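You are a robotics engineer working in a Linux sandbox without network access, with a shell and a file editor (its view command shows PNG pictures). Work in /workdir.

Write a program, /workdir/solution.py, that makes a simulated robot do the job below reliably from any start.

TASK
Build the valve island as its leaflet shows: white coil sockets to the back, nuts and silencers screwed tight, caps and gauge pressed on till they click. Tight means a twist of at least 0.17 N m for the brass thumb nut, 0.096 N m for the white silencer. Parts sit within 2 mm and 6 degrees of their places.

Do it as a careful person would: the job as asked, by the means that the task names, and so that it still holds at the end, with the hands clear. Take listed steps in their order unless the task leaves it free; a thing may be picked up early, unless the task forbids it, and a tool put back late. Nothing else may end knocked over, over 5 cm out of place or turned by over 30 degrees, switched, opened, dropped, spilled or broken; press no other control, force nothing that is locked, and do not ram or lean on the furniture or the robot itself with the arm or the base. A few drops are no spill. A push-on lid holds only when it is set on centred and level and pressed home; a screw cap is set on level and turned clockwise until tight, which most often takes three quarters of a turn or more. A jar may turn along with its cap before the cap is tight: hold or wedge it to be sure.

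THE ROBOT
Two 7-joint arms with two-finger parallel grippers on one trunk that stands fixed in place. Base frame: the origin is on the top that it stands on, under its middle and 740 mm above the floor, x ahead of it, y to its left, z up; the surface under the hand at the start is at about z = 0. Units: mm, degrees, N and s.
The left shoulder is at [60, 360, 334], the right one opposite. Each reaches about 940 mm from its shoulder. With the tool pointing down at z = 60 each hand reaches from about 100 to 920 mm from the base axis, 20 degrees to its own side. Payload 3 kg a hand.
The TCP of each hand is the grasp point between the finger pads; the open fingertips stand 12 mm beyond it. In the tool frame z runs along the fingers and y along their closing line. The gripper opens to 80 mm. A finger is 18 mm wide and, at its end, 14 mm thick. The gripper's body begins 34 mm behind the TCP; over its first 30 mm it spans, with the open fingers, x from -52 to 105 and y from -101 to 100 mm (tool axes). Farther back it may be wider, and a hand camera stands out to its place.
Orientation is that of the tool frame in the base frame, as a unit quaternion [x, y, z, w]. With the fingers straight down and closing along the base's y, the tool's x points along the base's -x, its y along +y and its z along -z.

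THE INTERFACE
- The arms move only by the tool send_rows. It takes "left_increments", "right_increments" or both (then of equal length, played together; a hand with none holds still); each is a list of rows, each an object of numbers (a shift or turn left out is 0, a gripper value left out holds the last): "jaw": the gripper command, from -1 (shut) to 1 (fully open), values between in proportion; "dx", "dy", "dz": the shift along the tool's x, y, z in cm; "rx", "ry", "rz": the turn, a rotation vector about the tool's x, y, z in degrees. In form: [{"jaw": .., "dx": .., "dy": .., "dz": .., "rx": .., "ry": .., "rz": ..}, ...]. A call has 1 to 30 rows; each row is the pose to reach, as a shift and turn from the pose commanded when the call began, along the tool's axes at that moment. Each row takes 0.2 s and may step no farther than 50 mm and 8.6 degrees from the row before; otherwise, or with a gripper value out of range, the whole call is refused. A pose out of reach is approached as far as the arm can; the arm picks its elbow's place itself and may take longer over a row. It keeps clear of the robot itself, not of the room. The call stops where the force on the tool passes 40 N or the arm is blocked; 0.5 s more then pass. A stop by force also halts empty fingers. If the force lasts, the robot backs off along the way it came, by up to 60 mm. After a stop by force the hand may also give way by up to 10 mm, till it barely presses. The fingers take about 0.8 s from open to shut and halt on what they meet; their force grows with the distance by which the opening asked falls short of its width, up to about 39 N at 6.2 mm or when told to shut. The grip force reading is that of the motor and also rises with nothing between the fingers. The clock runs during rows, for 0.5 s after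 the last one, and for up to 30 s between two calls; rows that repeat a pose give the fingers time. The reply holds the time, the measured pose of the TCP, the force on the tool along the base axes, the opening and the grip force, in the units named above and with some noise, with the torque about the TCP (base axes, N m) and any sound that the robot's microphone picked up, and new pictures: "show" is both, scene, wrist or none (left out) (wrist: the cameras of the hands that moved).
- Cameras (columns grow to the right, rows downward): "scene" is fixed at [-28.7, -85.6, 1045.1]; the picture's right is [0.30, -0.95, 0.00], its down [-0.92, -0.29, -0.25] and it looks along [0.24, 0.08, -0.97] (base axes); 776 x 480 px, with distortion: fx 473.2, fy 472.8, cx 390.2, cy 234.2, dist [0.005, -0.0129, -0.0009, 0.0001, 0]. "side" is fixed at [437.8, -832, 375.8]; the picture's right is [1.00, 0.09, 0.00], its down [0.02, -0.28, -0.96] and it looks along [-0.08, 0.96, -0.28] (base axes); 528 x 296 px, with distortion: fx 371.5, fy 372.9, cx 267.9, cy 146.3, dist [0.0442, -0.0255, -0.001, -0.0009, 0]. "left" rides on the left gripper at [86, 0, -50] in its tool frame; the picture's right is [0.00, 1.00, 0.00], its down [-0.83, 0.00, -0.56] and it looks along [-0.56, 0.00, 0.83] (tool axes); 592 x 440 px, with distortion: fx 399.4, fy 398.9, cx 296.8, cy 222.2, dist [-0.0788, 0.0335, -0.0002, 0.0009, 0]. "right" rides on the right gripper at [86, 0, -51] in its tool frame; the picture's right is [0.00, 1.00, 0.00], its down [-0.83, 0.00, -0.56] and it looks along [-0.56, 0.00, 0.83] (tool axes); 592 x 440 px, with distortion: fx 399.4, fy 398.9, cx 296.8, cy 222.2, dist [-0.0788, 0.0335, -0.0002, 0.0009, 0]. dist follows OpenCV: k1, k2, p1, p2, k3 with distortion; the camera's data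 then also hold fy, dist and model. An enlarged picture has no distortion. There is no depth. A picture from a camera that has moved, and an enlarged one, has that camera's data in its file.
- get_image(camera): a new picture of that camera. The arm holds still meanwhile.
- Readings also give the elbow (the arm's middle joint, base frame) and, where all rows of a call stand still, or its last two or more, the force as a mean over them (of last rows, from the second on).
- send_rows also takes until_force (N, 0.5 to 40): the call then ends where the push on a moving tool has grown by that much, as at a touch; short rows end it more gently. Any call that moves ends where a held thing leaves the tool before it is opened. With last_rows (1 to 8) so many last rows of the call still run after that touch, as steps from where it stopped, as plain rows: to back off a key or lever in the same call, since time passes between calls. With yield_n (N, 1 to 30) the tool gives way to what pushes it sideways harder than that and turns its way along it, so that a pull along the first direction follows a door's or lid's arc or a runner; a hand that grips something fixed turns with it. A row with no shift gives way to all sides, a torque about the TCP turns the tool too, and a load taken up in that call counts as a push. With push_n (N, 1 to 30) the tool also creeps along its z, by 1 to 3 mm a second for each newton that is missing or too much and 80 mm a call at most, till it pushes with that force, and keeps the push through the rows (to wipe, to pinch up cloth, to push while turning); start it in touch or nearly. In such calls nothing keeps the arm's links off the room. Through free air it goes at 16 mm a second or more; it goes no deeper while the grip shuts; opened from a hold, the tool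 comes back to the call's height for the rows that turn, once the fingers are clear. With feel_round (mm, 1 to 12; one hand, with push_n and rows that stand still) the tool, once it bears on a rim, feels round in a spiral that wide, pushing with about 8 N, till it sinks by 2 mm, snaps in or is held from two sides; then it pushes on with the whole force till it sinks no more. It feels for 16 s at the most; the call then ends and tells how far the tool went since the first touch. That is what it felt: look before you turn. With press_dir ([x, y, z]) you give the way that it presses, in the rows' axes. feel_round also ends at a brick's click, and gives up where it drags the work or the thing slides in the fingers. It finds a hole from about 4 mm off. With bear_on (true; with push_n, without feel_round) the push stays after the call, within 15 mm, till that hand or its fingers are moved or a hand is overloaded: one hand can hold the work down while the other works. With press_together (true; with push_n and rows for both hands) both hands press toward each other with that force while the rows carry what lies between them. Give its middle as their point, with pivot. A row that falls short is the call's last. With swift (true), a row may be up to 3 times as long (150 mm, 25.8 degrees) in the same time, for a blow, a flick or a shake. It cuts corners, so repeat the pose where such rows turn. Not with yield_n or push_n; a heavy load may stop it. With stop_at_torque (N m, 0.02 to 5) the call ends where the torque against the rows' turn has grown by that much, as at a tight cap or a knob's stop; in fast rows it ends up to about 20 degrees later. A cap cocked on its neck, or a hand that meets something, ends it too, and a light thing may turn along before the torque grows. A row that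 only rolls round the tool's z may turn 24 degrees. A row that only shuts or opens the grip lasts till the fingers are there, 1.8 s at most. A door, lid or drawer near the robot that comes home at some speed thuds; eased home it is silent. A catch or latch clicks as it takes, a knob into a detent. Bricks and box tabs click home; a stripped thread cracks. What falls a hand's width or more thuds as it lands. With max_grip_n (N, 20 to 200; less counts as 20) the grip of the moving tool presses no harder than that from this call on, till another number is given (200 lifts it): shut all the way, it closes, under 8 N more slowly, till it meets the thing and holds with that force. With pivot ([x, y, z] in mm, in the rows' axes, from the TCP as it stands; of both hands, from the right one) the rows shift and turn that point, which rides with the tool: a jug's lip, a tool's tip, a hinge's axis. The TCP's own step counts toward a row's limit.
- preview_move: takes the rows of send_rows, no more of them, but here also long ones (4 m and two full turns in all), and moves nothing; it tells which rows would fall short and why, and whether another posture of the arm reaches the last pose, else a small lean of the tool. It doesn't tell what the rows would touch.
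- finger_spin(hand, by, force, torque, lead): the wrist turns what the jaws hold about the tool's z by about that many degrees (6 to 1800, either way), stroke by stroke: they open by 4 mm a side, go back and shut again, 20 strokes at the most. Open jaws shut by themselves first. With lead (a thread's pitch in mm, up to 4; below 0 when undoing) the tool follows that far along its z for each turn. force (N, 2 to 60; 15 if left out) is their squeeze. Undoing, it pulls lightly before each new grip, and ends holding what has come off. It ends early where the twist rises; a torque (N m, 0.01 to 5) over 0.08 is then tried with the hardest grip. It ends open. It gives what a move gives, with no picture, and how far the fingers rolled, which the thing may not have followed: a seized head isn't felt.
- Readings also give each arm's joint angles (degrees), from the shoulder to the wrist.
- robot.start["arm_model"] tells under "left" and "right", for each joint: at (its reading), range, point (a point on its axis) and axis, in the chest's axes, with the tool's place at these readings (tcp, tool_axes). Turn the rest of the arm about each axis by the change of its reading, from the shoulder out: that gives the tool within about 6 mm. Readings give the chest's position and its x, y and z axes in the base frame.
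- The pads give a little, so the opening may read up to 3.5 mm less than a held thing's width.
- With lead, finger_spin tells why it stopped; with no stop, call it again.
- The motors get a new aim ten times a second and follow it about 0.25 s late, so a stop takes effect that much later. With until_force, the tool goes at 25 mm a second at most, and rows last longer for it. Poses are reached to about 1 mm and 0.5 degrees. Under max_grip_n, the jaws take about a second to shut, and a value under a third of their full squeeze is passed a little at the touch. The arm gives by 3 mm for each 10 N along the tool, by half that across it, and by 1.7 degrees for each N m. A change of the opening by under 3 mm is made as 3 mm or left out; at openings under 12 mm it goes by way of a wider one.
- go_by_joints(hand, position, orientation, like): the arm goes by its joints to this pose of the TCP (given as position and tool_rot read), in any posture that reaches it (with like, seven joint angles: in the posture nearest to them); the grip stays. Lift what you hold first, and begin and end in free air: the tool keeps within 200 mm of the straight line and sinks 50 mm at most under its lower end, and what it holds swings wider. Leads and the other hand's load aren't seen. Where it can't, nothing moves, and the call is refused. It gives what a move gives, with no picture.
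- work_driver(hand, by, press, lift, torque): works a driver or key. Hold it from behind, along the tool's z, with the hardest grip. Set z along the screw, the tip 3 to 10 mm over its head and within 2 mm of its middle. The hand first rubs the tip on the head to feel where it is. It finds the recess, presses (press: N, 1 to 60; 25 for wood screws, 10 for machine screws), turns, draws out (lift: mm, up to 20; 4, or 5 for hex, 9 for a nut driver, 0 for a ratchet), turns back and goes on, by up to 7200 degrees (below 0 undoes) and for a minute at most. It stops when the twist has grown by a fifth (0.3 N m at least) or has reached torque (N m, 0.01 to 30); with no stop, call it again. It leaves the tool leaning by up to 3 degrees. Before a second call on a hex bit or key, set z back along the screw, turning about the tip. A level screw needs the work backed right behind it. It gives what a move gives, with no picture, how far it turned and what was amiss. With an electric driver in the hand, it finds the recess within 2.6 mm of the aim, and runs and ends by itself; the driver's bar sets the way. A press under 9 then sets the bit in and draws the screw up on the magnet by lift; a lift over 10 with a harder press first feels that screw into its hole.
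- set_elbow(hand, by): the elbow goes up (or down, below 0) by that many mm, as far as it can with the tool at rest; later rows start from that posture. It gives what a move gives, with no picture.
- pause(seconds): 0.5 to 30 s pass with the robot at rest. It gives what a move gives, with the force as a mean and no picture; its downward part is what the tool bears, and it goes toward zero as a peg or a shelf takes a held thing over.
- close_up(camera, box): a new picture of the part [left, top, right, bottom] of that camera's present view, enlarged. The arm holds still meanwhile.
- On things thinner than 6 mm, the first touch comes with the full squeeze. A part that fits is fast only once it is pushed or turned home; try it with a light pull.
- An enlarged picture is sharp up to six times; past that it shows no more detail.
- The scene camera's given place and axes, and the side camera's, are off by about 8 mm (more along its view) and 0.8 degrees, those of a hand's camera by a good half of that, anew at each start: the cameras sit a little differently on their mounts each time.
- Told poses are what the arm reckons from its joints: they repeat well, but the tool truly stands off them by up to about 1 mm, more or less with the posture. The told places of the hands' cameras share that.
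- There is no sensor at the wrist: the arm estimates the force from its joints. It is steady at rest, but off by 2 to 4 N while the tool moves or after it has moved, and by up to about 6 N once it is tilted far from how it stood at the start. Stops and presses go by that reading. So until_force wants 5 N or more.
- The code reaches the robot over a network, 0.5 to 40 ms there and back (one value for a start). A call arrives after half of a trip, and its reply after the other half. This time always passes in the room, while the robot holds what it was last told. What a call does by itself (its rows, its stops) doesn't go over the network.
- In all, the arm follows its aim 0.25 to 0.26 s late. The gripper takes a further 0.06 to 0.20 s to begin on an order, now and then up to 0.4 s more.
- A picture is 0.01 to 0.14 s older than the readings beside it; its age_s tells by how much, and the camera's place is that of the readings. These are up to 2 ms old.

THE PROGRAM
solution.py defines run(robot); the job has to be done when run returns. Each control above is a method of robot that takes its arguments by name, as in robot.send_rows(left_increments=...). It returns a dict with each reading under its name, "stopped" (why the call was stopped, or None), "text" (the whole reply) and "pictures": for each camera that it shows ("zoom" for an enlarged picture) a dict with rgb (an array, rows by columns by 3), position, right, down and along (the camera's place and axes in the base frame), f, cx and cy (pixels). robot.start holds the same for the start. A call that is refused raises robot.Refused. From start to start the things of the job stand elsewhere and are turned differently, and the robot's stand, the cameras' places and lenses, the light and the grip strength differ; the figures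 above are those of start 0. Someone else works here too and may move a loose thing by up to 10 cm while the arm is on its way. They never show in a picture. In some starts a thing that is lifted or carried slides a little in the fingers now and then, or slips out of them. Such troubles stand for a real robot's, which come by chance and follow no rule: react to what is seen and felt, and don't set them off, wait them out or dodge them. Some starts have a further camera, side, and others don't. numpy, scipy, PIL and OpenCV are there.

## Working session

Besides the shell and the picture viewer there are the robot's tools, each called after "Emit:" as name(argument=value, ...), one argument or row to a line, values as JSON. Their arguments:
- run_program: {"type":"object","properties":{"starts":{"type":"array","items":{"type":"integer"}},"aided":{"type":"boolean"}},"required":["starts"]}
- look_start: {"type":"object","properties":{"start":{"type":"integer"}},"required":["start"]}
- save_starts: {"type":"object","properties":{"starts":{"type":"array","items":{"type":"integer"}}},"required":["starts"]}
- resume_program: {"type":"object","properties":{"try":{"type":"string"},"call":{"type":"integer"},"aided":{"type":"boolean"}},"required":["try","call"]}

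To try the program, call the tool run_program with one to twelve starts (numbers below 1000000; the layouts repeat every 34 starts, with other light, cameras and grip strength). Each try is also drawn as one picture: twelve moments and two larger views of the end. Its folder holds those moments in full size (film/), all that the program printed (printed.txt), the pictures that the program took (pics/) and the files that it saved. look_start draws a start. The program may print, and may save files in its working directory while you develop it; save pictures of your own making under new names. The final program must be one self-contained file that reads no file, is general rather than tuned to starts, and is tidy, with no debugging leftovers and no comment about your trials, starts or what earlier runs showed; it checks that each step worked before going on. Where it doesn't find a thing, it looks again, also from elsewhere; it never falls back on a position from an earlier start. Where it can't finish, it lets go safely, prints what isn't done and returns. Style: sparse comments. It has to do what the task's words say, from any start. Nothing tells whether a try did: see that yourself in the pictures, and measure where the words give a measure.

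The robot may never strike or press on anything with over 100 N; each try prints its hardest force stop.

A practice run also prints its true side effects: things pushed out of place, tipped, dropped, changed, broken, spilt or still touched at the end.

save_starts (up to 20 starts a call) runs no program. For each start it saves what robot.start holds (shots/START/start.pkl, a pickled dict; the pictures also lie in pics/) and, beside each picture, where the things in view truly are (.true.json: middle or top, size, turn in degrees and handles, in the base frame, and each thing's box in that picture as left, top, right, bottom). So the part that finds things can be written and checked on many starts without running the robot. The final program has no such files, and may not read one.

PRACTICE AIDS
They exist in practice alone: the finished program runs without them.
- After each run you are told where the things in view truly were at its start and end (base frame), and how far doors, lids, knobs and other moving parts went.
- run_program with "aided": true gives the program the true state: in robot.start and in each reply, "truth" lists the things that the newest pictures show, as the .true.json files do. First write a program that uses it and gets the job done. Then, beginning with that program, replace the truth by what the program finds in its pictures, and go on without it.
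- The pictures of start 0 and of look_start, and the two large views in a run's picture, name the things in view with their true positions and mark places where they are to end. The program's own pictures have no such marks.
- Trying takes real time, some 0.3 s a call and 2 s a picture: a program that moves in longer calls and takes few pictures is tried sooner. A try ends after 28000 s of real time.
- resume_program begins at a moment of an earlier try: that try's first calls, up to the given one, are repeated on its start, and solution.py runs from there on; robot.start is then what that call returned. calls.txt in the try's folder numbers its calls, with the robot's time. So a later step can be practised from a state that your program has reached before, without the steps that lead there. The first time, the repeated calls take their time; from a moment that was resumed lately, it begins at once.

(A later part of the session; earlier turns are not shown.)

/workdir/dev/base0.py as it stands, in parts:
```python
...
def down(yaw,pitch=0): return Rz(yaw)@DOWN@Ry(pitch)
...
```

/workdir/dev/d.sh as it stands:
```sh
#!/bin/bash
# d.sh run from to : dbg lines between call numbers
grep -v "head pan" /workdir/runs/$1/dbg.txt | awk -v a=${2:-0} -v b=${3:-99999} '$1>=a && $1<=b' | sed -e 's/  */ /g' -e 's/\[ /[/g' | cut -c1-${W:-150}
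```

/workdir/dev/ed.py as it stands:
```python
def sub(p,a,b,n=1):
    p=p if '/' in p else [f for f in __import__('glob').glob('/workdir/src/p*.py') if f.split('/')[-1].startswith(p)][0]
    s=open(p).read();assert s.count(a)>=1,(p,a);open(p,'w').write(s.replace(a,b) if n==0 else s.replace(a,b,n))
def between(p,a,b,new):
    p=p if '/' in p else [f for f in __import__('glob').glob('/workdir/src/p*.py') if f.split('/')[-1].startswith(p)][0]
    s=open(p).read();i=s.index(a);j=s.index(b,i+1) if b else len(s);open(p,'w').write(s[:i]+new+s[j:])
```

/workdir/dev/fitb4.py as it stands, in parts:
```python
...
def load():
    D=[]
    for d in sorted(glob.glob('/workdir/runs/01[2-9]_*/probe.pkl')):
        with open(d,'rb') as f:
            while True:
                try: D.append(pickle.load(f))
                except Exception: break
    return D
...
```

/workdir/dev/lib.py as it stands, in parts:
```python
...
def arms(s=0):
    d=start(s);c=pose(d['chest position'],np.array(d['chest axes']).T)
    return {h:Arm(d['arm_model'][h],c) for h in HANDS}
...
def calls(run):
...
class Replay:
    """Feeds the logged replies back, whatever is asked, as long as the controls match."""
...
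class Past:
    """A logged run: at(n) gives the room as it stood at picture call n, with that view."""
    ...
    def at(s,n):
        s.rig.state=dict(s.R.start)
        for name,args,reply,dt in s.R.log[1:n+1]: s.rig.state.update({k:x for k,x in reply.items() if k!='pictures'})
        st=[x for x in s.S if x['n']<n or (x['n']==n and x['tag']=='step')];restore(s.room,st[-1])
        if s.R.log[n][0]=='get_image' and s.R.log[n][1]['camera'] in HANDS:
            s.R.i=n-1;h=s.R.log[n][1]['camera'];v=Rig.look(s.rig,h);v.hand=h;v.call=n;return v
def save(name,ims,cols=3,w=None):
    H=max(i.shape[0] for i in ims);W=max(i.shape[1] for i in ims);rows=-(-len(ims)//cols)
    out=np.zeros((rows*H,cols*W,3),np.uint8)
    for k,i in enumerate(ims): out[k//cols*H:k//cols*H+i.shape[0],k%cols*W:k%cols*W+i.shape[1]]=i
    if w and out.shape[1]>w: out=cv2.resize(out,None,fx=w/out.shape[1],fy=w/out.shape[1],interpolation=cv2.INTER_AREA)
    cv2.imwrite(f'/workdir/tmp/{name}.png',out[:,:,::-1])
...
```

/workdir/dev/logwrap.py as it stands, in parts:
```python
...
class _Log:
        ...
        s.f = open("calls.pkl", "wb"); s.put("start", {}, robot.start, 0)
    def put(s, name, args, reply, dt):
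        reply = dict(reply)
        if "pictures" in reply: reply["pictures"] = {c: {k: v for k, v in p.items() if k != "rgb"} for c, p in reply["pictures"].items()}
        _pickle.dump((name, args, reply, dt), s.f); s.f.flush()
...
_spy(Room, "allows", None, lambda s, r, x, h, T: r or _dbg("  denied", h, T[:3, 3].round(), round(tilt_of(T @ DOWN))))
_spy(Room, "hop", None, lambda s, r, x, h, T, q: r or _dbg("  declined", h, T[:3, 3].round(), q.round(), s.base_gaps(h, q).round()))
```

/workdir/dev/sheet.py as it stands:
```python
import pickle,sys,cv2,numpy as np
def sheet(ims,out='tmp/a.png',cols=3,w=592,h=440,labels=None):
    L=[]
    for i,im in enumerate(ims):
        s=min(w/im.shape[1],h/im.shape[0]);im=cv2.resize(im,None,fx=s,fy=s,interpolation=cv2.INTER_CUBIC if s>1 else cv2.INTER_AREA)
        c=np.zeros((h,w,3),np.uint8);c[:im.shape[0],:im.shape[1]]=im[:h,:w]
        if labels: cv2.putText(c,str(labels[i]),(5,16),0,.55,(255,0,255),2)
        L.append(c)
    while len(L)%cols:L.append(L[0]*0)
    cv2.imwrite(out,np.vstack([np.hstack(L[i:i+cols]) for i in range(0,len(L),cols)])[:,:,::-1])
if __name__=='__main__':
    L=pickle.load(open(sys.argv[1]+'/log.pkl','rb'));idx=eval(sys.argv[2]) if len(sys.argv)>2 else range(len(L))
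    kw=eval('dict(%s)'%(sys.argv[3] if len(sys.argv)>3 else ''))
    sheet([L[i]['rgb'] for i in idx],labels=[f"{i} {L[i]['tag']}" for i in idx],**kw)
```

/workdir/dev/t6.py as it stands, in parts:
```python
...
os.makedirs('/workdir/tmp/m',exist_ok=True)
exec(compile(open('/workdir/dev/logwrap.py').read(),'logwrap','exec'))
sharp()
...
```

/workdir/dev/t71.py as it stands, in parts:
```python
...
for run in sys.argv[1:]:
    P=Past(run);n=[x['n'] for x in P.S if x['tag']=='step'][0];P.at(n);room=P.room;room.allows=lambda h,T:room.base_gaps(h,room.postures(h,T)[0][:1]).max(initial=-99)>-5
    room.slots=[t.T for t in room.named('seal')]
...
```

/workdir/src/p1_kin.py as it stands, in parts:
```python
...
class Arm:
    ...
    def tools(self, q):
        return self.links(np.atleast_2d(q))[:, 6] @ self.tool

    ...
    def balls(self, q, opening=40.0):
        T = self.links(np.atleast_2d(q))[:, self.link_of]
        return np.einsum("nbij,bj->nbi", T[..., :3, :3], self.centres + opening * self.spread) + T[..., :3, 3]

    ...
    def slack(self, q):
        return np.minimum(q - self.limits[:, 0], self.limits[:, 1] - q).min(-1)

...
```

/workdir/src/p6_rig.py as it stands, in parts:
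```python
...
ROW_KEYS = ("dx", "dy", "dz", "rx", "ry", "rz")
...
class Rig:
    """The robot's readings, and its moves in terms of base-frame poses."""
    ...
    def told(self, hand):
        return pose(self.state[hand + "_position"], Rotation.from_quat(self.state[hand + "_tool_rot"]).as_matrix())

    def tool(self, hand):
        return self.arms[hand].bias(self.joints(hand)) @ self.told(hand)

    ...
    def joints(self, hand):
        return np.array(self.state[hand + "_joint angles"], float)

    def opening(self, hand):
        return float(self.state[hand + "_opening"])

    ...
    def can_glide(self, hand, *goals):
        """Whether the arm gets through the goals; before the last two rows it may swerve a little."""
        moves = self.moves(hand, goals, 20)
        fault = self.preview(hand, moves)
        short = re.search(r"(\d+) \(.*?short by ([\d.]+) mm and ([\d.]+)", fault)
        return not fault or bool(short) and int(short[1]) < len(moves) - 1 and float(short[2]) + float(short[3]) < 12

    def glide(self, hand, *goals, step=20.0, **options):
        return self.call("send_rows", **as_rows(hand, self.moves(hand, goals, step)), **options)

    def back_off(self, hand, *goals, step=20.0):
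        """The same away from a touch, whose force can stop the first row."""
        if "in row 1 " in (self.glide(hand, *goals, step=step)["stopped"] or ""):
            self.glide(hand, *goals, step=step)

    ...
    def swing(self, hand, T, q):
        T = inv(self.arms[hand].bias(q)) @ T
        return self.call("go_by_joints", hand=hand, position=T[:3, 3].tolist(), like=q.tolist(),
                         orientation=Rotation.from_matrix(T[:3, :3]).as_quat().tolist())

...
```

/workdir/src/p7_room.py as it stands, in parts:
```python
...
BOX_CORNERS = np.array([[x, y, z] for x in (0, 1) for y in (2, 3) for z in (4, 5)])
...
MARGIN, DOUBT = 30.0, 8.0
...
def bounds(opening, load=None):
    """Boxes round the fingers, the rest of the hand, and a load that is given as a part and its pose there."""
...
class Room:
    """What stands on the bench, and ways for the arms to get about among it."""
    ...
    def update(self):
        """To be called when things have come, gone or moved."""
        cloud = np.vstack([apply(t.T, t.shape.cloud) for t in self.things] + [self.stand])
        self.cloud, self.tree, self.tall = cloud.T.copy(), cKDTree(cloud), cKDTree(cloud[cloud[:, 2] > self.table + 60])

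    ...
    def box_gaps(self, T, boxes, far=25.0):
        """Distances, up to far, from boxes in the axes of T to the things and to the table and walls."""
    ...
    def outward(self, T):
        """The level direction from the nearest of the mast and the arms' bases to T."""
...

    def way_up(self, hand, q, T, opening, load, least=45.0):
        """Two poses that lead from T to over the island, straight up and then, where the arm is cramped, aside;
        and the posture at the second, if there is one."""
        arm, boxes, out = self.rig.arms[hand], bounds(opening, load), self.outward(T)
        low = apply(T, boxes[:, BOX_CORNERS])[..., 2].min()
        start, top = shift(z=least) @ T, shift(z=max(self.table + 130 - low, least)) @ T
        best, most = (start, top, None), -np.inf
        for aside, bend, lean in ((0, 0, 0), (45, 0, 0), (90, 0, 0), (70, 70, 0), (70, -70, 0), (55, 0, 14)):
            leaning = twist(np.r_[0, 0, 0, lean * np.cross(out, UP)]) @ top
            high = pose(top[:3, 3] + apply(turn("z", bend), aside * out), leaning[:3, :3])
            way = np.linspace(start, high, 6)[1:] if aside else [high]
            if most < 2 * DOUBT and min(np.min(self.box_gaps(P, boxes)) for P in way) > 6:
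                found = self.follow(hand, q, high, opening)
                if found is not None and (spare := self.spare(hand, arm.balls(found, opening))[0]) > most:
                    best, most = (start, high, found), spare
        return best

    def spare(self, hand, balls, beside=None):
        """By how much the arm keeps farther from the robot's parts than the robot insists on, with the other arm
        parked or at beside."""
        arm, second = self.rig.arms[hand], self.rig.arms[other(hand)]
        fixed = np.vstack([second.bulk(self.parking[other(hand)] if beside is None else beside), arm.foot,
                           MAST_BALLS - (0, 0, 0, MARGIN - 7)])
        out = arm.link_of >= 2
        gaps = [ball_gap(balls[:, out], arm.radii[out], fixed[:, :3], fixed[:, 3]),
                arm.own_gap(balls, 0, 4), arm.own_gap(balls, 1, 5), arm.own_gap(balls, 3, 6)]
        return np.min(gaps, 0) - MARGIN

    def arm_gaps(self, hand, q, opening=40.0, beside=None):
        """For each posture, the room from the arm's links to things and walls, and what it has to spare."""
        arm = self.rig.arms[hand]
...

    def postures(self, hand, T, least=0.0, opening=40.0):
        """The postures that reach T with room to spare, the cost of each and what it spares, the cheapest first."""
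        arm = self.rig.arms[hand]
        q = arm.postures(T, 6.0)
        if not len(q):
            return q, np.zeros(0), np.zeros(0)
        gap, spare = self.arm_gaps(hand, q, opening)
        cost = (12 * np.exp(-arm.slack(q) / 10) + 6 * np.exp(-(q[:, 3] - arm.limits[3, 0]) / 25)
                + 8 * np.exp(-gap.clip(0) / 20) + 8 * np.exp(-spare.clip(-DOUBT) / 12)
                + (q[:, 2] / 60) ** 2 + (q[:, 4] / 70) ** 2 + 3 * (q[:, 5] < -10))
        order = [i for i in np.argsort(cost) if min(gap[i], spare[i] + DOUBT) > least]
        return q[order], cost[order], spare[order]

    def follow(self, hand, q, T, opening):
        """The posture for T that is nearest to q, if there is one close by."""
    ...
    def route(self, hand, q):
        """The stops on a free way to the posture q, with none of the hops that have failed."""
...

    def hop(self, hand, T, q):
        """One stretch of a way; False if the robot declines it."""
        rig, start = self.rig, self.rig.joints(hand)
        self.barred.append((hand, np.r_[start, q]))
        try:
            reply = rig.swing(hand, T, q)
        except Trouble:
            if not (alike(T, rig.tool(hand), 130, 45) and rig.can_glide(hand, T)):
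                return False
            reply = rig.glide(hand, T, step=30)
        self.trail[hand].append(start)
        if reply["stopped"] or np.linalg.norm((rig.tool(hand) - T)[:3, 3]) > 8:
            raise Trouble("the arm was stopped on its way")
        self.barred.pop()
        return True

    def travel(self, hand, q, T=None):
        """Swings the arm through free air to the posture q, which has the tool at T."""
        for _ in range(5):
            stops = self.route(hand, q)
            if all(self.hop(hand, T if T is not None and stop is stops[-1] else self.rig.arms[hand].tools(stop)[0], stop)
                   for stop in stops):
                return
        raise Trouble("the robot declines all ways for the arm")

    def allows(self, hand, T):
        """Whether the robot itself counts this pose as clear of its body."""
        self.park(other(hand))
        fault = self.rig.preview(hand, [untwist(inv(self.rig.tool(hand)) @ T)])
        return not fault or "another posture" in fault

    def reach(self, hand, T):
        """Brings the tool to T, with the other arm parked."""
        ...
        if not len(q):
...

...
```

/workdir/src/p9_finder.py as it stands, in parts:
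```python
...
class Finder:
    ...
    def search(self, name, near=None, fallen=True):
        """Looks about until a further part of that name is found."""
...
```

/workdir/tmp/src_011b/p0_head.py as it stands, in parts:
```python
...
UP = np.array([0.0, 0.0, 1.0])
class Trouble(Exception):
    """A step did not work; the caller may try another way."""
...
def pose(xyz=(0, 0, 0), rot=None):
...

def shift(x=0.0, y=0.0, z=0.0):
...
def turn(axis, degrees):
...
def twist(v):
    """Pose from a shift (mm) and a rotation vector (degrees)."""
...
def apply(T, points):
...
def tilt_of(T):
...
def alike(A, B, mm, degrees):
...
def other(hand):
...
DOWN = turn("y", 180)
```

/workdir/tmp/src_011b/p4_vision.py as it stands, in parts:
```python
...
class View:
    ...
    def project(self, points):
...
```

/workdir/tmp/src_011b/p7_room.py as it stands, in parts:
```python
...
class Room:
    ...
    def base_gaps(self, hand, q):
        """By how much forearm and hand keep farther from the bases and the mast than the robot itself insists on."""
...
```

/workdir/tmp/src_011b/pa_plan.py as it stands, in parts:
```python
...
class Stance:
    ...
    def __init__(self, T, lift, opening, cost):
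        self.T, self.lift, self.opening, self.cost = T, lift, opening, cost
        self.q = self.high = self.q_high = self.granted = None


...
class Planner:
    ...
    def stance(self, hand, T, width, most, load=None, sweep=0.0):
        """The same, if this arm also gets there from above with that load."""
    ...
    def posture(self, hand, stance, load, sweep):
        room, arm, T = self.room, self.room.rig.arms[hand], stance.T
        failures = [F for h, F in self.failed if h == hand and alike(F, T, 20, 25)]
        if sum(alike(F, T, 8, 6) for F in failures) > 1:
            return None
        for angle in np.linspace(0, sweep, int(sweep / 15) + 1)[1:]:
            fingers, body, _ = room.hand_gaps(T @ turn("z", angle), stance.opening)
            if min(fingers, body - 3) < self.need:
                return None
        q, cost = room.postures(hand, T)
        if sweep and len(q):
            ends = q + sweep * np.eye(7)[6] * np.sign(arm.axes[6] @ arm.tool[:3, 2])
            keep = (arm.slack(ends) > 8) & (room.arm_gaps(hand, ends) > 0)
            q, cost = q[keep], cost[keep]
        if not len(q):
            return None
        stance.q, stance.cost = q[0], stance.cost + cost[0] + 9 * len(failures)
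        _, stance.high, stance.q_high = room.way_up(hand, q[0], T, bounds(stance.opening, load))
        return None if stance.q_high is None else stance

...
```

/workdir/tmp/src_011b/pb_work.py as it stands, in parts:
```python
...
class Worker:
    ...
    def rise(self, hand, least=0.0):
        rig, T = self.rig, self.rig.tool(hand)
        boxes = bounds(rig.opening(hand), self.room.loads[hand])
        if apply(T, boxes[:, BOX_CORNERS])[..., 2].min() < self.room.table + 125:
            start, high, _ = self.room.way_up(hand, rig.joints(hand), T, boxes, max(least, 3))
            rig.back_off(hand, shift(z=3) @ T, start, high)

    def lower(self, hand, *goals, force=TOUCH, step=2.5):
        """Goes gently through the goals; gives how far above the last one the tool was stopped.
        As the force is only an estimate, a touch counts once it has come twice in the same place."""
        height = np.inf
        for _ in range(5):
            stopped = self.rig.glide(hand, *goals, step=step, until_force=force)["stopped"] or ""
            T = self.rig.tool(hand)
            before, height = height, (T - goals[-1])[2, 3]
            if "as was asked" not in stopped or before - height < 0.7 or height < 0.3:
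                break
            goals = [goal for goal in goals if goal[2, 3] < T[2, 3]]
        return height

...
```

```bash
cd /workdir/dev; cat > t110.py <<'EOF'
"""Each 'cannot go down': the posture, the fault, and what the model says for the way down."""
from lib import *
np.set_printoptions(precision=0)
for d in sorted(glob.glob('/workdir/runs/011_*')):
    ns=[int(l.split()[0]) for l in open(d+'/dbg.txt') if 'cannot go down' in l]
    if not ns: continue
    P=Past(d.split('/')[-1]);room=P.room;rig=P.rig
    for n in ns:
        P.at(n);name,a,r,_=P.R.log[n];h=[k for k in a][0].split('_')[0];rows=a[h+'_increments'];T0=rig.tool(h);q=rig.joints(h);op=rig.opening(h);A=rig.arms[h]
        Ts=[T0@twist(np.array([x[k] for k in ROW_KEYS])*(10,10,10,1,1,1)) for x in rows];sp=[];qq=q
        for T in Ts:
            Q=A.postures(T,3.,1.)
            if not len(Q): sp.append(-99);continue
            qq=Q[np.argmin(np.linalg.norm(Q-qq,axis=1))];sp.append(room.spare(h,A.balls(qq,op))[0])
        f=r['text'].partition('would fall short')[2];m=re.search(r"(\d+) \((.*?)short by ([\d.]+) mm and ([\d.]+)",f)
        print(d[-2:],n,h[0],Ts[-1][:3,3],round(tilt_of(T0@DOWN)),q,'sp',round(min(sp)),round(sp[-1]),'row',m and m[1],'/',len(rows),m and m[2][:34],m and m[3],'AP'*('another posture' in f))
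EOF
timeout 500 python3 t110.py
```

```text
39 634 r [ 225. -445.   14.] 14 [  6. -14. -21. 166. 149. -16.  15.] sp -6 26 row 8 / 8 row 3: joint 5 at its end (1 is at 6.0 AP
39 653 r [ 225. -445.   14.] 14 [  5. -14. -20. 165. 151. -16.  42.] sp -6 24 row 8 / 8 row 3: joint 5 at its end (1 is at 6.0 AP
39 672 r [ 225. -445.   14.] 14 [  6. -14. -20. 165. 150. -16.  73.] sp -6 25 row 8 / 8 row 3: joint 5 at its end (1 is at 7.0 AP
39 693 r [ 225. -445.   14.] 14 [   6.  -14.  -21.  165.  150.  -16. -182.] sp -6 13 row 8 / 8 row 3: the arm would meet the robo 6.0 AP
39 712 r [ 225. -445.   14.] 14 [ -58.  -14.   19.  165. -153.  -16. -169.] sp -11 9 row 8 / 8 row 3: the arm would meet the robo 6.0 AP
39 741 r [ 225. -445.   14.] 14 [  4. -14. -19. 165. 151. -16. 102.] sp -8 -5 row 8 / 8 row 3: joint 5 at its end (1 is at 6.0 
39 778 r [ 225. -445.   14.] 14 [ -57.  -13.   19.  165. -154.  -16.  -78.] sp -10 13 row 9 / 9 row 4: the arm would meet the robo 13.0 AP
39 811 r [ 225. -445.   14.] 14 [   6.  -14.  -20.  166.  149.  -16. -106.] sp -6 -2 row 8 / 8 row 3: the arm would meet the robo 6.0 
39 840 r [ 225. -445.   14.] 14 [  11.  -15.  -24.  166.  145.  -16. -191.] sp -6 -1 row 8 / 8 row 3: the arm would meet the robo 8.0 AP
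39 873 r [ 225. -445.   14.] 14 [ -58.  -13.   18.  165. -153.  -16.  -50.] sp -11 25 row 8 / 8 row 3: the arm would meet the robo 6.0 AP
39 902 r [ 225. -445.   14.] 14 [ -61.  -14.   22.  165. -151.  -16.  -22.] sp -11 25 row 8 / 8 row 3: the arm would meet the robo 6.0 AP
39 934 r [ 225. -445.   14.] 14 [  3. -14. -18. 165. 152. -16.  86.] sp -6 9 row 8 / 8 row 3: joint 5 at its end (1 is at 7.0 AP
39 1629 l [ 314. -154.   58.] 70 [ 49.  72.  55.  57. -70. 142. -15.] sp 46 46 row 7 / 7 row 7: the arm would meet the robo 7.0 
42 389 l [ 34. 101.  23.] 10 [ 136.  -16.  -28.  167.  147.  -21. -128.] sp -12 29 row 8 / 8 row 6: the arm would meet the robo 14.0 AP
42 685 r [ 188. -336.   17.] 50 [-117.   76.   85.  163.  -43.   91.   69.] sp -4 2 row 8 / 8 row 5: the arm would meet the robo 6.0 AP
42 721 r [ 185. -333.   17.] 50 [ 43. -25. -53. 172.  -8.  74.  22.] sp -2 -1 row 8 / 8 row 7: the arm would meet the robo 14.0 
42 973 r [ 183. -329.   16.] 50 [-72.  63.  93. 162. -55. 110.  28.] sp -10 -2 row 8 / 8 row 4: the arm would meet the robo 8.0 
42 1081 l [ 182. -328.   17.] 50 [ 24.  51.  56. 113.  30.   6.  87.] sp -10 -2 row 8 / 8 row 4: the arm would meet the robo 7.0 
44 499 l [163. 299.  22.] 50 [-56.  48. 100. 166. -52. 100.  17.] sp -17 -12 row 8 / 8 row 3: the arm would meet the robo 7.0 
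44 554 r [163. 299.  22.] 50 [106.  30. -29. 116. 127.  25.  52.] sp -17 -12 row 8 / 8 row 3: the arm would meet the robo 8.0 
44 604 r [168. 298.  25.] 30 [ 37.  38.  38. 107.  12.  42. -96.] sp -5 -4 row 8 / 8 row 5: the arm would meet the robo 5.0 
44 651 l [163. 298.  26.] 60 [-44.  59.  89. 160. -52. 115.  28.] sp -17 -12 row 8 / 8 row 4: the arm would meet the robo 21.0 
44 697 r [163. 298.  26.] 60 [ 82.  26.  -6. 118. 141.  29.  28.] sp -17 -12 row 8 / 8 row 4: the arm would meet the robo 19.0 
44 741 r [164. 300.  23.] 20 [  42.   42.   37.   96.   -6.   57. -109.] sp -22 -21 row 8 / 8 row 4: the arm would meet the robo 16.0 
44 784 r [168. 298.  24.] 50 [ 41.  39.  29. 104.  43.  51.  58.] sp 0 0 row 8 / 8 row 7: the arm would meet the robo 8.0 
44 823 r [164. 300.  25.] 30 [  49.   41.   27.   92.   11.   64. -120.] sp -17 -11 row 8 / 8 row 4: the arm would meet the robo 14.0 
45 219 l [260. 284.  16.] 14 [ -23.  -10.   33.  159. -153.  -18. -105.] sp 14 16 row 9 / 9 row 8: joint 3 at its end (1 is at 6.0 AP
45 837 l [ 124. -227.   15.] 10 [ 72.  16.   9. 131.  12.  29. -66.] sp -2 0 row 8 / 8 row 5: the arm would meet the robo 6.0 
47 940 l [222. 488.  13.] 14 [ -79.  -11.   29.  161. -151.  -16.   11.] sp 16 28 row 8 / 8 row 4: the arm would meet the robo 5.0 AP
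47 948 l [222. 488.  13.] 14 [ -74.  -10.   26.  160. -156.  -16. -162.] sp 13 28 row 9 / 9 row 5: the arm would meet the robo 9.0 AP
48 340 r [177. 422.  50.] 40 [  50.   54.   29.   72.   19.   61. -103.] sp -5 -4 row 9 / 9 row 6: the arm would meet the robo 5.0 
49 451 l [104. 456.  49.] 50 [  47.   37. -100.  165.   29.   84.  -29.] sp -13 -10 row 7 / 7 row 4: joint 4 at its end (1 is at 8.0 
49 553 l [119. 461.  25.] 60 [-140.   60.   88.  157.  -47.  113.   33.] sp -16 -11 row 8 / 8 row 5: the arm would meet the robo 19.0 AP
49 962 l [104. 456.  49.] 70 [-85.  -3.  20. 164.   1.  89.  -1.] sp -13 -10 row 7 / 7 row 1: the arm would meet the robo 4.0 
49 1224 l [135. 486.  50.] 6 [ -92.  -12.   19.  165. -158.  -24.  -12.] sp -8 -3 row 7 / 7 row 3: the arm would meet the robo 9.0 AP
49 1271 l [135. 486.  50.] 6 [-25. -12. -20. 165. 158. -24.  13.] sp -10 -3 row 7 / 7 row 3: the arm would meet the robo 11.0 AP
49 1689 l [ 201. -316.   33.] 10 [ 65.  35.   9.  99.   5.  42. -66.] sp -4 -4 row 7 / 7 row 5: the arm would meet the robo 11.0 
53 1186 r [ 180. -209.   13.] 14 [  19.  -12.   22.  163. -153.  -16.  -15.] sp 1 11 row 9 / 9 row 8: joint 3 at its end (1 is at 13.0 AP
53 1255 r [ 180. -209.   13.] 14 [  17.  -12.   22.  164. -151.  -16.  -48.] sp -4 11 row 8 / 8 row 7: joint 3 at its end (1 is at 13.0 AP
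53 1325 r [ 180. -209.   13.] 14 [  18.  -12.   23.  164. -152.  -16.  -76.] sp -5 11 row 8 / 8 row 7: joint 3 at its end (1 is at 13.0 AP
53 1404 r [ 180. -209.   13.] 14 [  13.  -13.   25.  164. -146.  -16.   96.] sp 1 11 row 9 / 9 row 8: joint 3 at its end (1 is at 12.0 AP
53 1483 r [ 180. -209.   13.] 14 [  21.  -12.   21.  163. -155.  -15.   18.] sp -5 11 row 8 / 8 row 7: joint 3 at its end (1 is at 13.0 AP
53 1562 r [ 180. -209.   13.] 14 [  24.  -12.   19.  163. -158.  -15. -158.] sp 0 12 row 9 / 9 row 8: joint 3 at its end (1 is at 13.0 AP
56 352 l [245. 555.  24.] 10 [-147.   37.   95.  153.  -50.   56.   23.] sp 35 71 row 8 / 9 row 8: the arm would meet the robo 15.0 AP
```

```bash
cd /workdir/dev; cat > t111.py <<'EOF'
"""All way-down previews: outcome against the model's least spare."""
from lib import *
np.set_printoptions(precision=0)
out=[]
for d in sorted(glob.glob('/workdir/runs/01[01]_*')):
    if not os.path.exists(d+'/dbg.txt'): continue
    ns=[int(l.split()[0]) for l in open(d+'/dbg.txt') if 'cannot go down' in l]
    C=[]
    with open(d+'/calls.pkl','rb') as f:
        while True:
            try: C.append(pickle.load(f))
            except Exception: break
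    if not out: R=Replay('011_start44');room=Room(Rig(R));rig=room.rig
    st=dict(C[0][2])
    for n,(name,a,r,dt) in enumerate(C):
        if name=='preview_move' and 'refused' not in r:
            h=[k for k in a][0].split('_')[0];rows=a[h+'_increments'];rig.state=st;T0=rig.told(h);q=rig.joints(h);op=rig.opening(h);A=rig.arms[h]
            Ts=[T0@twist(np.array([x[k] for k in ROW_KEYS])*(10,10,10,1,1,1)) for x in rows]
            if len(rows)>4 and T0[2,3]-Ts[-1][2,3]>40:
                sp=[];qq=q
                for T in Ts[1::2]+Ts[-1:]:
                    Q=A.postures(T,3.,1.)
                    if not len(Q): sp.append(-99);continue
                    qq=Q[np.argmin(np.linalg.norm(Q-qq,axis=1))];sp.append(room.spare(h,A.balls(qq,op))[0])
                out.append((n in ns,min(sp),abs(q[4])>120 and q[5]<10,A.slack(q),A.slack(qq),int(d[-2:]),n))
        if 'refused' not in r and name!='preview_move': st.update(r)
X=np.array(out,float);pickle.dump(X,open('/workdir/tmp/down.pkl','wb'));b=[-99,-12,-8,-4,0,4,8,12,20,999];print(b)
for fl in (0,1):
    for bad in (0,1): print('flipped',fl,'bad',bad,np.histogram(X[(X[:,0]==bad)&(X[:,2]==fl),1],b)[0])
print(X[(X[:,0]==0)&(X[:,2]==1)][:,[1,3,4,5,6]].tolist()[:0]);print(X[(X[:,0]==0)&(X[:,2]==1)][:,[1,3,4,5,6]])
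EOF
timeout 560 python3 t111.py
```

```text
[-99, -12, -8, -4, 0, 4, 8, 12, 20, 999]
flipped 0 bad 0 [  4   2   2   6  13  12  15  34 948]
flipped 0 bad 1 [10  3  4  7  3  1  0  0  2]
flipped 1 bad 0 [ 0  0  0  1  0  5  4  7 11]
flipped 1 bad 1 [ 5  2  3  6  1  2  3  3 10]
[]
[[   5.    7.   13.   35.  722.]
 [  16.    4.   12.   36.  968.]
 [  16.    3.   11.   36.  980.]
 [  16.    4.   12.   36. 1010.]
 [  16.    3.   11.   36. 1022.]
 [  16.    4.   11.   36. 1051.]
 [  -3.    9.    3.   38.  417.]
 [   6.    7.   10.   43.  221.]
 [   7.    7.   11.   43.  233.]
 [   7.    7.   10.   43.  248.]
 [  10.    5.    9.   39. 1681.]
 [  12.    5.    9.   39. 1693.]
 [  20.    6.   10.   39. 1738.]
 [ 106.    4.   23.   47.   78.]
 [  10.   13.    4.   47.   92.]
 [  39.   14.   12.   47.  183.]
 [   7.   12.    4.   47.  957.]
 [   8.   14.    5.   47.  968.]
 [  65.   17.    3.   53.  493.]
 [  41.    5.    1.   56.  207.]
 [  58.    6.    3.   56.  235.]
 [   8.    6.    9.   56.  368.]
 [  35.   12.   15.   56.  380.]
 [  35.   12.   21.   56.  392.]
 [  32.   12.   19.   56.  404.]
 [  76.    7.    2.   56.  413.]
 [  75.   15.    3.   56.  450.]
 [ 119.   18.   21.   57.  874.]]
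```

```bash
cd /workdir/dev; cat > e4.py <<'EOF'
from ed import *
between('p7','    def way_up(','    def spare(','''    def way_up(self, hand, q, T, opening, load, least=45.0):
        """Two poses that lead from T to over the island, straight up and then, where the arm is cramped, aside;
        the posture at the second, if there is one; and the least that the arm spares on the way."""
        arm, boxes, out = self.rig.arms[hand], bounds(opening, load), self.outward(T)
        low = apply(T, boxes[:, BOX_CORNERS])[..., 2].min()
        start, top = shift(z=least) @ T, shift(z=max(self.table + 130 - low, least)) @ T
        best, cramped = (start, top, None, -np.inf), self.spare(hand, arm.balls(q, opening))[0] < 40
        first = self.follow(hand, q, start, opening) if cramped else q
        for aside, bend, lean in ((0, 0, 0), (45, 0, 0), (90, 0, 0), (70, 70, 0), (70, -70, 0), (55, 0, 14)):
            leaning = twist(np.r_[0, 0, 0, lean * np.cross(out, UP)]) @ top
            high = pose(top[:3, 3] + apply(turn("z", bend), aside * out), leaning[:3, :3])
            way = np.linspace(start, high, 6)[1:] if aside else [high]
            if first is not None and min(np.min(self.box_gaps(P, boxes)) for P in way) > 6:
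                if (found := self.follow(hand, first, high, opening)) is not None:
                    spares = self.spare(hand, arm.balls(np.vstack([(q + first) / 2, np.linspace(first, found, 5)]), opening))
                    if (spare := min(spares.min(), spares[-1] - DOUBT)) > best[3] + 1:
                        best = start, high, found, spare
                    if spare > min(DOUBT, spares[:2].min() - 1):
                        break
        return best

''')
between('p7','    def hop(','    def travel(','''    def hop(self, hand, T, q):
        """One stretch of a way; False if the robot declines it."""
        rig, start = self.rig, self.rig.joints(hand)
        self.barred.append((hand, np.r_[start, q]))
        try:
            reply = rig.swing(hand, T, q)
        except Trouble:
            way = [*rig.arms[hand].tools(np.linspace(start, q, 7)[1:-1]), T]
            if not (alike(T, rig.tool(hand), np.inf, 150) and rig.can_glide(hand, *way)):
                return False
            reply = rig.glide(hand, *way, step=30)
        self.trail[hand].append(start)
        if reply["stopped"] or np.linalg.norm((rig.tool(hand) - T)[:3, 3]) > 8:
            raise Trouble("the arm was stopped on its way")
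        self.barred.pop()
        return True

''')
between('p7','    def travel(','    def allows(','''    def travel(self, hand, q, T=None):
        """Swings the arm through free air to the posture q, which has the tool at T."""
        arm = self.rig.arms[hand]
        for _ in range(6):
            for stop in (stops := self.route(hand, q)):
                if not self.hop(hand, T if T is not None and stop is stops[-1] else arm.tools(stop)[0], stop):
                    break
                if stop is not stops[-1] and np.abs(self.rig.joints(hand) - stop).max() > 20:
                    break
            else:
                return
        raise Trouble("the robot declines all ways for the arm")

''')
sub('p7','+ 3 * (q[:, 5] < -10))','+ 5 * (q[:, 5] < -10))')
between('pa','        q, cost = room.postures(hand, T)\n','    def put(','''        q, cost, spare = room.postures(hand, T, 0, stance.opening)
        if sweep and len(q):
            ends = q + sweep * np.eye(7)[6] * np.sign(arm.axes[6] @ arm.tool[:3, 2])
            middle, last = (np.min(room.arm_gaps(hand, p, stance.opening), 0) for p in ((q + ends) / 2, ends))
            keep = (arm.slack(ends) > 8) & (np.minimum(middle, last) > 0)
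            q, cost, spare = q[keep], (cost + 8 * np.exp(-np.minimum(middle, last).clip(0) / 12))[keep], spare[keep]
        if not len(q):
            return None
        best = np.argmin(cost)
        _, stance.high, stance.q_high, tight = room.way_up(hand, q[best], T, stance.opening, load)
        stance.q, stance.spare = q[best], min(spare[best], tight)
        if stance.spare < -DOUBT:
            return None
        stance.cost += cost[best] + 6 * np.exp(-(stance.spare + DOUBT) / 6) + 9 * len(failures)
        return stance

    def granted(self, hand, stance):
        """Close to its own parts the robot has the last word on what is in reach."""
        if stance.granted is None:
            stance.granted = not self.asks or stance.spare > 2 * DOUBT or all(
                self.room.allows(hand, T) for T in (stance.T, shift(z=45) @ stance.T, stance.high))
        return stance.granted

''')
sub('pa','self.q = self.high = self.q_high = self.granted = None','self.q = self.high = self.q_high = self.spare = self.granted = None')
between('pb','        rig, T = self.rig, self.rig.tool(hand)\n        boxes','    def lower(','''        rig, T, opening, load = self.rig, self.rig.tool(hand), self.rig.opening(hand), self.room.loads[hand]
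        if apply(T, bounds(opening, load)[:, BOX_CORNERS])[..., 2].min() < self.room.table + 125:
            start, high, _, _ = self.room.way_up(hand, rig.joints(hand), T, opening, load, max(least, 3))
            rig.back_off(hand, shift(z=3) @ T, start, high)

''')
sub('logwrap.py'.join(['/workdir/dev/','']),'s.base_gaps(h, q).round()','s.arm_gaps(h, q, s.rig.opening(h), s.rig.joints(other(h)))[1].round()')
sub('/workdir/dev/t71.py','room.base_gaps(h,room.postures(h,T)[0][:1]).max(initial=-99)>-5','room.postures(h,T)[2].max(initial=-99)>-2')
EOF
python3 e4.py; grep -n "base_gaps\|\.bases\|\.column" ../src/*.py; cd ../runs; grep -h "slipped\|TROUBLE" 011_start49/dbg.txt | grep -v "go_by_joints was" | cut -c1-120
```

```text
191   TROUBLE the block slipped out of the fingers
318   TROUBLE the block does not go in
339   TROUBLE the block slipped out of the fingers
377   TROUBLE the block is not where it was
451   TROUBLE the arm cannot go down there
553   TROUBLE the arm cannot go down there
738   TROUBLE the arm was stopped on its way
815   TROUBLE the arm was stopped on its way
889   TROUBLE the arm was stopped on its way
962   TROUBLE the arm cannot go down there
1172   TROUBLE the arm was stopped on its way
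1172   TROUBLE the green valve slipped out of the fingers
1224   TROUBLE the arm cannot go down there
1271   TROUBLE the arm cannot go down there
1556   TROUBLE the silencer slipped out of the fingers
1689   TROUBLE the arm cannot go down there
```

```bash
cd /workdir/dev; W=170 ./d.sh 011_start49 170 460 | grep -v "go_by_joints was\|declined"; cat ../runs/011_start49/printed.txt | head -30
```

```text
170 peck 3.38
173 drift [0.18 0.12 -0.26 -0.11]
173 verify [-0.23 0.13 0. 0.11 -0.21 -0.08] 0.99
174 STEP block t 304.6
182 plan right at [243. 307. 16.] tilt 0 slant 0 0 w 22 36 lift 0.0 0.0 cost 8.79 to manifold block
188 confirm [-0.01 0.49 0.19] 0.68
191 > send_rows {'stopped': 'stopped in row 9 (right hand): the held thing left the tool; the comma', 'stopped in row 9 (right hand)': 'the held thing left the tool; the 
191 TROUBLE the block slipped out of the fingers
191 search block [242.68 306.33 144.65]
196 inspect [243. 306. 15.] 0.64
196 found [241. 284. 11.] 90 0.64
196 plan right at [241. 284. 11.] tilt 90 slant 10 65 w 52 61 lift 2.0 7.0 cost 36.26 to (array([420., -260., -0.]), 0, 15) block
202 confirm [-0. -0.11 -0. ] 0.74
216 plan left at [420. -260. 16.] tilt 0 slant 0 0 w 52 66 lift 0.0 0.0 cost 6.71 to manifold block
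225 confirm [-0.51 0.37 1.42] 0.34
234 in_hand [5.56 -0.03 3.75 -0.29 3.25 -0.21] 0.55 op [52.0, 66.0]
234 drift [-0.26 0.36 0.36 0.23]
237 stop 4.69
237 peck 4.19
238 > send_rows {'the left tool went since the first touch': '[0.9, 0.9, -0.3]'}
238 # send_rows [21.42 1.32 36.15] op 52.0 
245 in_hand [-0.03 0.02 -3.53 0.26 -0.33 -0.28] 0.74 op [52.0, 66.0]
245 drift [0.09 0.49 -0.21 -0.17]
248 stop 6.91
251 stop 7.11
254 stop 7.21
257 stop 7.01
260 stop 6.81
263 stop 7.01
266 stop 6.7
269 stop 7.01
272 stop 6.5
275 stop 6.71
275 peck None
288 in_hand [0.14 0.03 -0.29 0.02 -0.23 0.01] 0.76 op [52.0, 66.0]
288 drift [-0.14 0.22 0.26 0.3 ]
291 stop 8.05
294 stop 8.15
297 stop 8.05
300 stop 8.15
303 stop 7.95
306 stop 7.85
309 stop 7.75
312 stop 7.85
315 stop 7.85
318 stop 7.85
318 peck None
318 TROUBLE the block does not go in
327 plan right at [420. -260. 16.] tilt 0 slant 0 0 w 52 66 lift 0.0 0.0 cost 6.55 to manifold block
335 confirm [0.03 1.5 -0.21] 0.45
338 > send_rows {'stopped': 'stopped in row 5 (right hand): the held thing left the tool; the comma', 'stopped in row 5 (right hand)': 'the held thing left the tool; the 
339 TROUBLE the block slipped out of the fingers
339 search block [290.87 63.99 146.35]
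342 inspect [291. 64. 15.] None
345 changes [412. -260. 12.] [340. 226. 12.]
348 inspect [340. 226. 12.] 0.84
348 found [237. 161. 26.] 90 0.84
348 STEP blue valve t 578.2
348 plan left at [296. 501. 34.] tilt 0 slant 20 20 w 9 23 lift 0.0 0.0 cost 16.44 to manifold blue valve
356 confirm [1.28 -0.52 0.17] 0.67
365 in_hand [-0.73 0.08 -0.28 -0.02 0.95 -0.28] 0.92 op [8.5, 79.6]
365 drift [0.14 0.15 0.18 -0. ]
367 peck -0.11
370 drift [0.04 0.09 0.41 0.01]
370 verify [0.44 -0.45 0. -0.04 -0.14 0.28] 0.72
370 STEP red valve t 618.7
370 plan right at [163. 123. 34.] tilt 0 slant 0 0 w 9 23 lift 0.0 0.0 cost 3.35 to manifold red valve
377 TROUBLE the block is not where it was
378 search block [237.14 161.25 25.97]
381 inspect [237. 161. 15.] None
384 changes [412. -260. 12.] [266. 263. 12.]
389 inspect [266. 263. 12.] None
395 inspect [412. -260. 12.] 0.69
395 found [419. -258. 16.] 180 0.69
395 plan right at [163. 123. 34.] tilt 0 slant 0 0 w 9 23 lift 0.0 0.0 cost 3.42 to manifold red valve
403 confirm [0.12 -0.34 0.25] 0.72
411 in_hand [-0.19 0.11 0.05 0.16 0.13 0.29] 0.68 op [79.6, 8.5]
411 drift [-0.31 0.24 -0.46 0.03]
413 peck 0.32
416 drift [-0.05 -0.09 -0.32 0. ]
416 verify [-0.47 -0.65 0.88 -0.02 0.72 0.47] 0.65
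416 STEP green valve t 692.6
419 denied left [102. 456. 49.] 50
420 denied left [104. 455. 49.] 50
421 denied left [104. 455. 49.] 50
422 denied left [104. 456. 49.] 50
424 denied left [103. 456. 49.] 50
425 denied left [103. 456. 49.] 50
426 denied left [102. 456. 49.] 60
427 denied left [105. 455. 49.] 60
428 denied left [104. 455. 49.] 60
429 denied left [104. 456. 49.] 60
431 denied left [103. 456. 49.] 60
432 denied left [103. 456. 49.] 60
433 denied left [114. 463. 21.] 50
434 denied left [102. 456. 49.] 70
435 denied left [105. 455. 49.] 70
436 denied left [104. 456. 49.] 70
437 denied left [104. 456. 49.] 70
440 denied left [103. 456. 49.] 70
441 denied left [103. 456. 49.] 70
442 denied left [114. 463. 25.] 60
443 denied left [119. 460. 21.] 50
444 denied left [119. 461. 25.] 60
444 plan left at [115. 459. 34.] tilt 0 slant 50 50 w 9 23 lift 0.0 0.0 cost 49.23 to manifold green valve
451 TROUBLE the arm cannot go down there
452 denied left [102. 456. 49.] 50
453 denied left [104. 455. 49.] 50
454 denied left [104. 455. 49.] 50
455 denied left [104. 456. 49.] 50
456 denied left [103. 456. 49.] 50
457 denied left [103. 456. 49.] 50
458 denied left [102. 456. 49.] 60
459 denied left [105. 455. 49.] 60
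460 denied left [104. 455. 49.] 60
block: the block slipped out of the fingers
block: the block does not go in
block: the block slipped out of the fingers
The hands cannot get at the block.
FAILED block
red valve: the block is not where it was
green valve: the arm cannot go down there
green valve: the arm cannot go down there
green valve: the arm was stopped on its way
green valve: the arm was stopped on its way
green valve: the arm was stopped on its way
green valve: the arm cannot go down there
green valve: the green valve slipped out of the fingers
green valve: the arm cannot go down there
green valve: the arm cannot go down there
silencer: the silencer slipped out of the fingers
gauge: the arm cannot go down there
wall 3092 cpu 218
```

```bash
cd /workdir/dev; cat ../src/p3_parts.py; cat > t112.py <<'EOF'
from lib import *
P=Past('011_start49');ims=[]
def crop(v,p,r=70,size=330):
    c=v.project(np.array(p,float));z=size/(2*r);M=np.float32([[z,0,(r-c[0])*z],[0,z,(r-c[1])*z]]);im=cv2.warpAffine(v.rgb,M,(size,size),flags=cv2.INTER_CUBIC)
    im=(255*(im/255.)**.6).astype(np.uint8);cv2.putText(im,str(v.call),(3,16),0,.55,(255,255,0),1);return im
for n,p in ((188,(243,307,16)),(196,(241,284,11)),(202,(241,284,11)),(225,(420,-260,16)),(335,(420,-260,16)),(348,(237,161,26)),(395,(419,-258,16))):
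    n=max(i for i in P.pics if i<=n);ims.append(crop(P.at(n),p,90))
v=P.at(234);ims.append(crop(v,v.tool[:3,3],120))
save('a',ims,4)
EOF
rm -f ../tmp/a.png; timeout 200 python3 t112.py
```

```text
# ---------------------------------------------------------------- the kit

TONES = [None, "hole", "black", "white", "orange", "red", "green", "blue", "brass", "yellow"]

# The island's frame has x to the right, y to the back and its origin on the manifold's top.
STATIONS = (-51.0, -17.0, 17.0, 51.0)
STUDS = ((-88.0, -15.0), (88.0, -15.0))
EXHAUSTS = ((128.0, -23.0), (128.0, 23.0))
GAUGE_PORT = (-128.0, 0.0)
PORTS = [(u, v) for u in STATIONS for v in (-9.0, 0.0, 9.0)]
DECK, RAILS, RACK_GAP, STEM_BACK = 28.0, 14.0, 71.0, 13.0
HOLDER_HOLES = (0.0, -60.3, 60.3)
IN_HOLDER = {"silencer": shift(), "gauge": shift(z=-10)}


def through(diameter, height, at=(0, 0)):
    return [hole(diameter, height, at), hole(diameter, 0, at, -1)]


def valve(colour):
    return Shape([prism(oblong(21.5, 52), 0, 32.3, colour), rod(9, 32.3, 69, at=(0, STEM_BACK), tip=1.5)],
                 rounding=1.0)


SHAPES = {
    "manifold": Shape([prism(oblong(300, 80, 1.5), -DECK, 0)]
                      + [rod(4, 0, 12, at=(u, v), tip=1.2) for u in STATIONS for v in (-19, 19)]
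                      + [rod(6, 0, 55.5, at=p, tip=1) for p in STUDS],
                      [hole(6, 0, p) for p in PORTS] + [hole(10.4, 0, p) for p in EXHAUSTS]
                      + [hole(8.4, 0, GAUGE_PORT)], 4.0),
    "holder": Shape([prism(oblong(171, 40, 1.5), 0, 15)], [hole(9.6, 15, (x, 0)) for x in HOLDER_HOLES], 4.0),
    "fittings": Shape([prism(oblong(120, 12), -22, -6, at=(0, -46))]
                      + [prism(oblong(20, 116), -DECK, -21, at=(u, 0)) for u in (-110, 110)], (), 3.0),
    "rack": Shape([prism(oblong(208, 126), 0, 5, at=(0, 27)), prism(oblong(186, 30), 5, 13)], (), 4.0),
    "leaflet": Shape([Solid([(oblong(420, 195) + (0, 97.5), 0), (oblong(420, 4) + (0, 150.5), 257)])], (), 8.0),
    "finger": Shape([prism(oblong(18, 16), -8, 11, at=(0, 7)),
                     Solid([(oblong(18, 16) + (0, 7), -8), (oblong(22, 29) + (0, 14), -34)])]),
    "seal": Shape([prism(oblong(22, 52, 2), 0, 5, "orange")],
                  [h for v in (-19, -9, 0, 9, 19) for h in through(4.8 if abs(v) > 9 else 5.7, 5, (0, v))]),
    "blue valve": valve("blue"),
    "red valve": valve("red"),
    "green valve": valve("green"),
    "block": Shape([prism(oblong(22, 52), 0, 32, "black")], [hole(4.8, 0, (0, v), -1) for v in (-19, 19)],
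                   rounding=2.0),
    "bar": Shape([prism(oblong(198, 16, 2), 0, 8)], through(7, 8, (-88, 0)) + through(7, 8, (88, 0)), 3.0),
    "nut": Shape([rod(14, 0, 5, "brass"), rod(24.5, 5, 15, "brass")], through(6.2, 15)),
    "coil": Shape([prism(oblong(21.5, 23.5, 2.5), 0, 28.3, "black"),
                   prism(oblong(16.5, 9, 1.2), 7.8, 22.7, "white", (0, 16.25))], through(9.6, 28.3), rounding=0.3),
    "cap": Shape([rod(18, 0, 14, "yellow", tip=1.5)], [hole(9, 0, facing=-1)], rounding=1.5),
    "silencer": Shape([rod(9.3, -7.7, 0, "brass", foot=1.5), prism(ring(21, 6), 0, 7, "brass"),
                       rod(18.2, 7, 32, "white", tip=1.5)]),
    "gauge": Shape([rod(8, 0, 10.5, "brass", foot=1), rod(13.8, 10.5, 17, "brass"),
                    rod(40, 17, 36, "black", foot=1, tip=1), rod(35.5, 36, 36.4, "white")], faint="black"),
}

FLIP = turn("y", 180)
SIDES = [turn("y", 90), turn("y", -90)]
ENDS = [turn("x", 90), turn("x", -90)]
ROUND = 1


class Kind:
    """What the parts of one name have in common: how many there are, the tones and patch sizes that give
    them away, the turn about their axis after which they are the same, and the ways they can have fallen."""

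    def __init__(self, count, patches, period, fallen):
        self.count, self.patches, self.period, self.fallen = count, patches, period, fallen


KINDS = {
    "seal": Kind(4, {"orange": 26}, 180, []),
    "bar": Kind(1, {}, 180, []),
    "holder": Kind(1, {}, 180, []),
    "blue valve": Kind(1, {"blue": 30}, 360, SIDES + ENDS),
    "red valve": Kind(1, {"red": 30}, 360, SIDES + ENDS),
    "green valve": Kind(1, {"green": 30}, 360, SIDES + ENDS),
    "cap": Kind(3, {"yellow": 18}, ROUND, [FLIP, turn("y", 90)]),
    "nut": Kind(2, {"brass": 24}, ROUND, [FLIP, turn("y", 90)]),
    "silencer": Kind(2, {"brass": 10, "white": 18}, ROUND, [turn("y", 90) @ turn("z", 30), FLIP]),
    "gauge": Kind(1, {"white": 34, "black": 30}, ROUND, [FLIP, turn("y", 90), turn("y", 47)]),
    "coil": Kind(3, {"black": 20}, 360, [FLIP] + SIDES + ENDS),
    "block": Kind(1, {"black": 28}, 180, [FLIP, SIDES[0], ENDS[0]]),
}


class Thing:
    def __init__(self, name, T, score=1.0, shape=None):
        self.name, self.T, self.score = name, T, score
        self.shape = shape or SHAPES[name]
        self.fitted = self.steady = self.attached = False
        self.doubts = 0

    @property
    def centre(self):
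        return apply(self.T, self.shape.middle)

    @property
    def loose(self):
        return self.name in KINDS and not (self.fitted or self.attached)


def posed(things):
    return [(t.shape, t.T) for t in things]


def resting(shape, T, level):
    """T, raised or lowered until the shape just touches that level."""
    return shift(z=level - apply(T, shape.corners)[:, 2].min()) @ T
```

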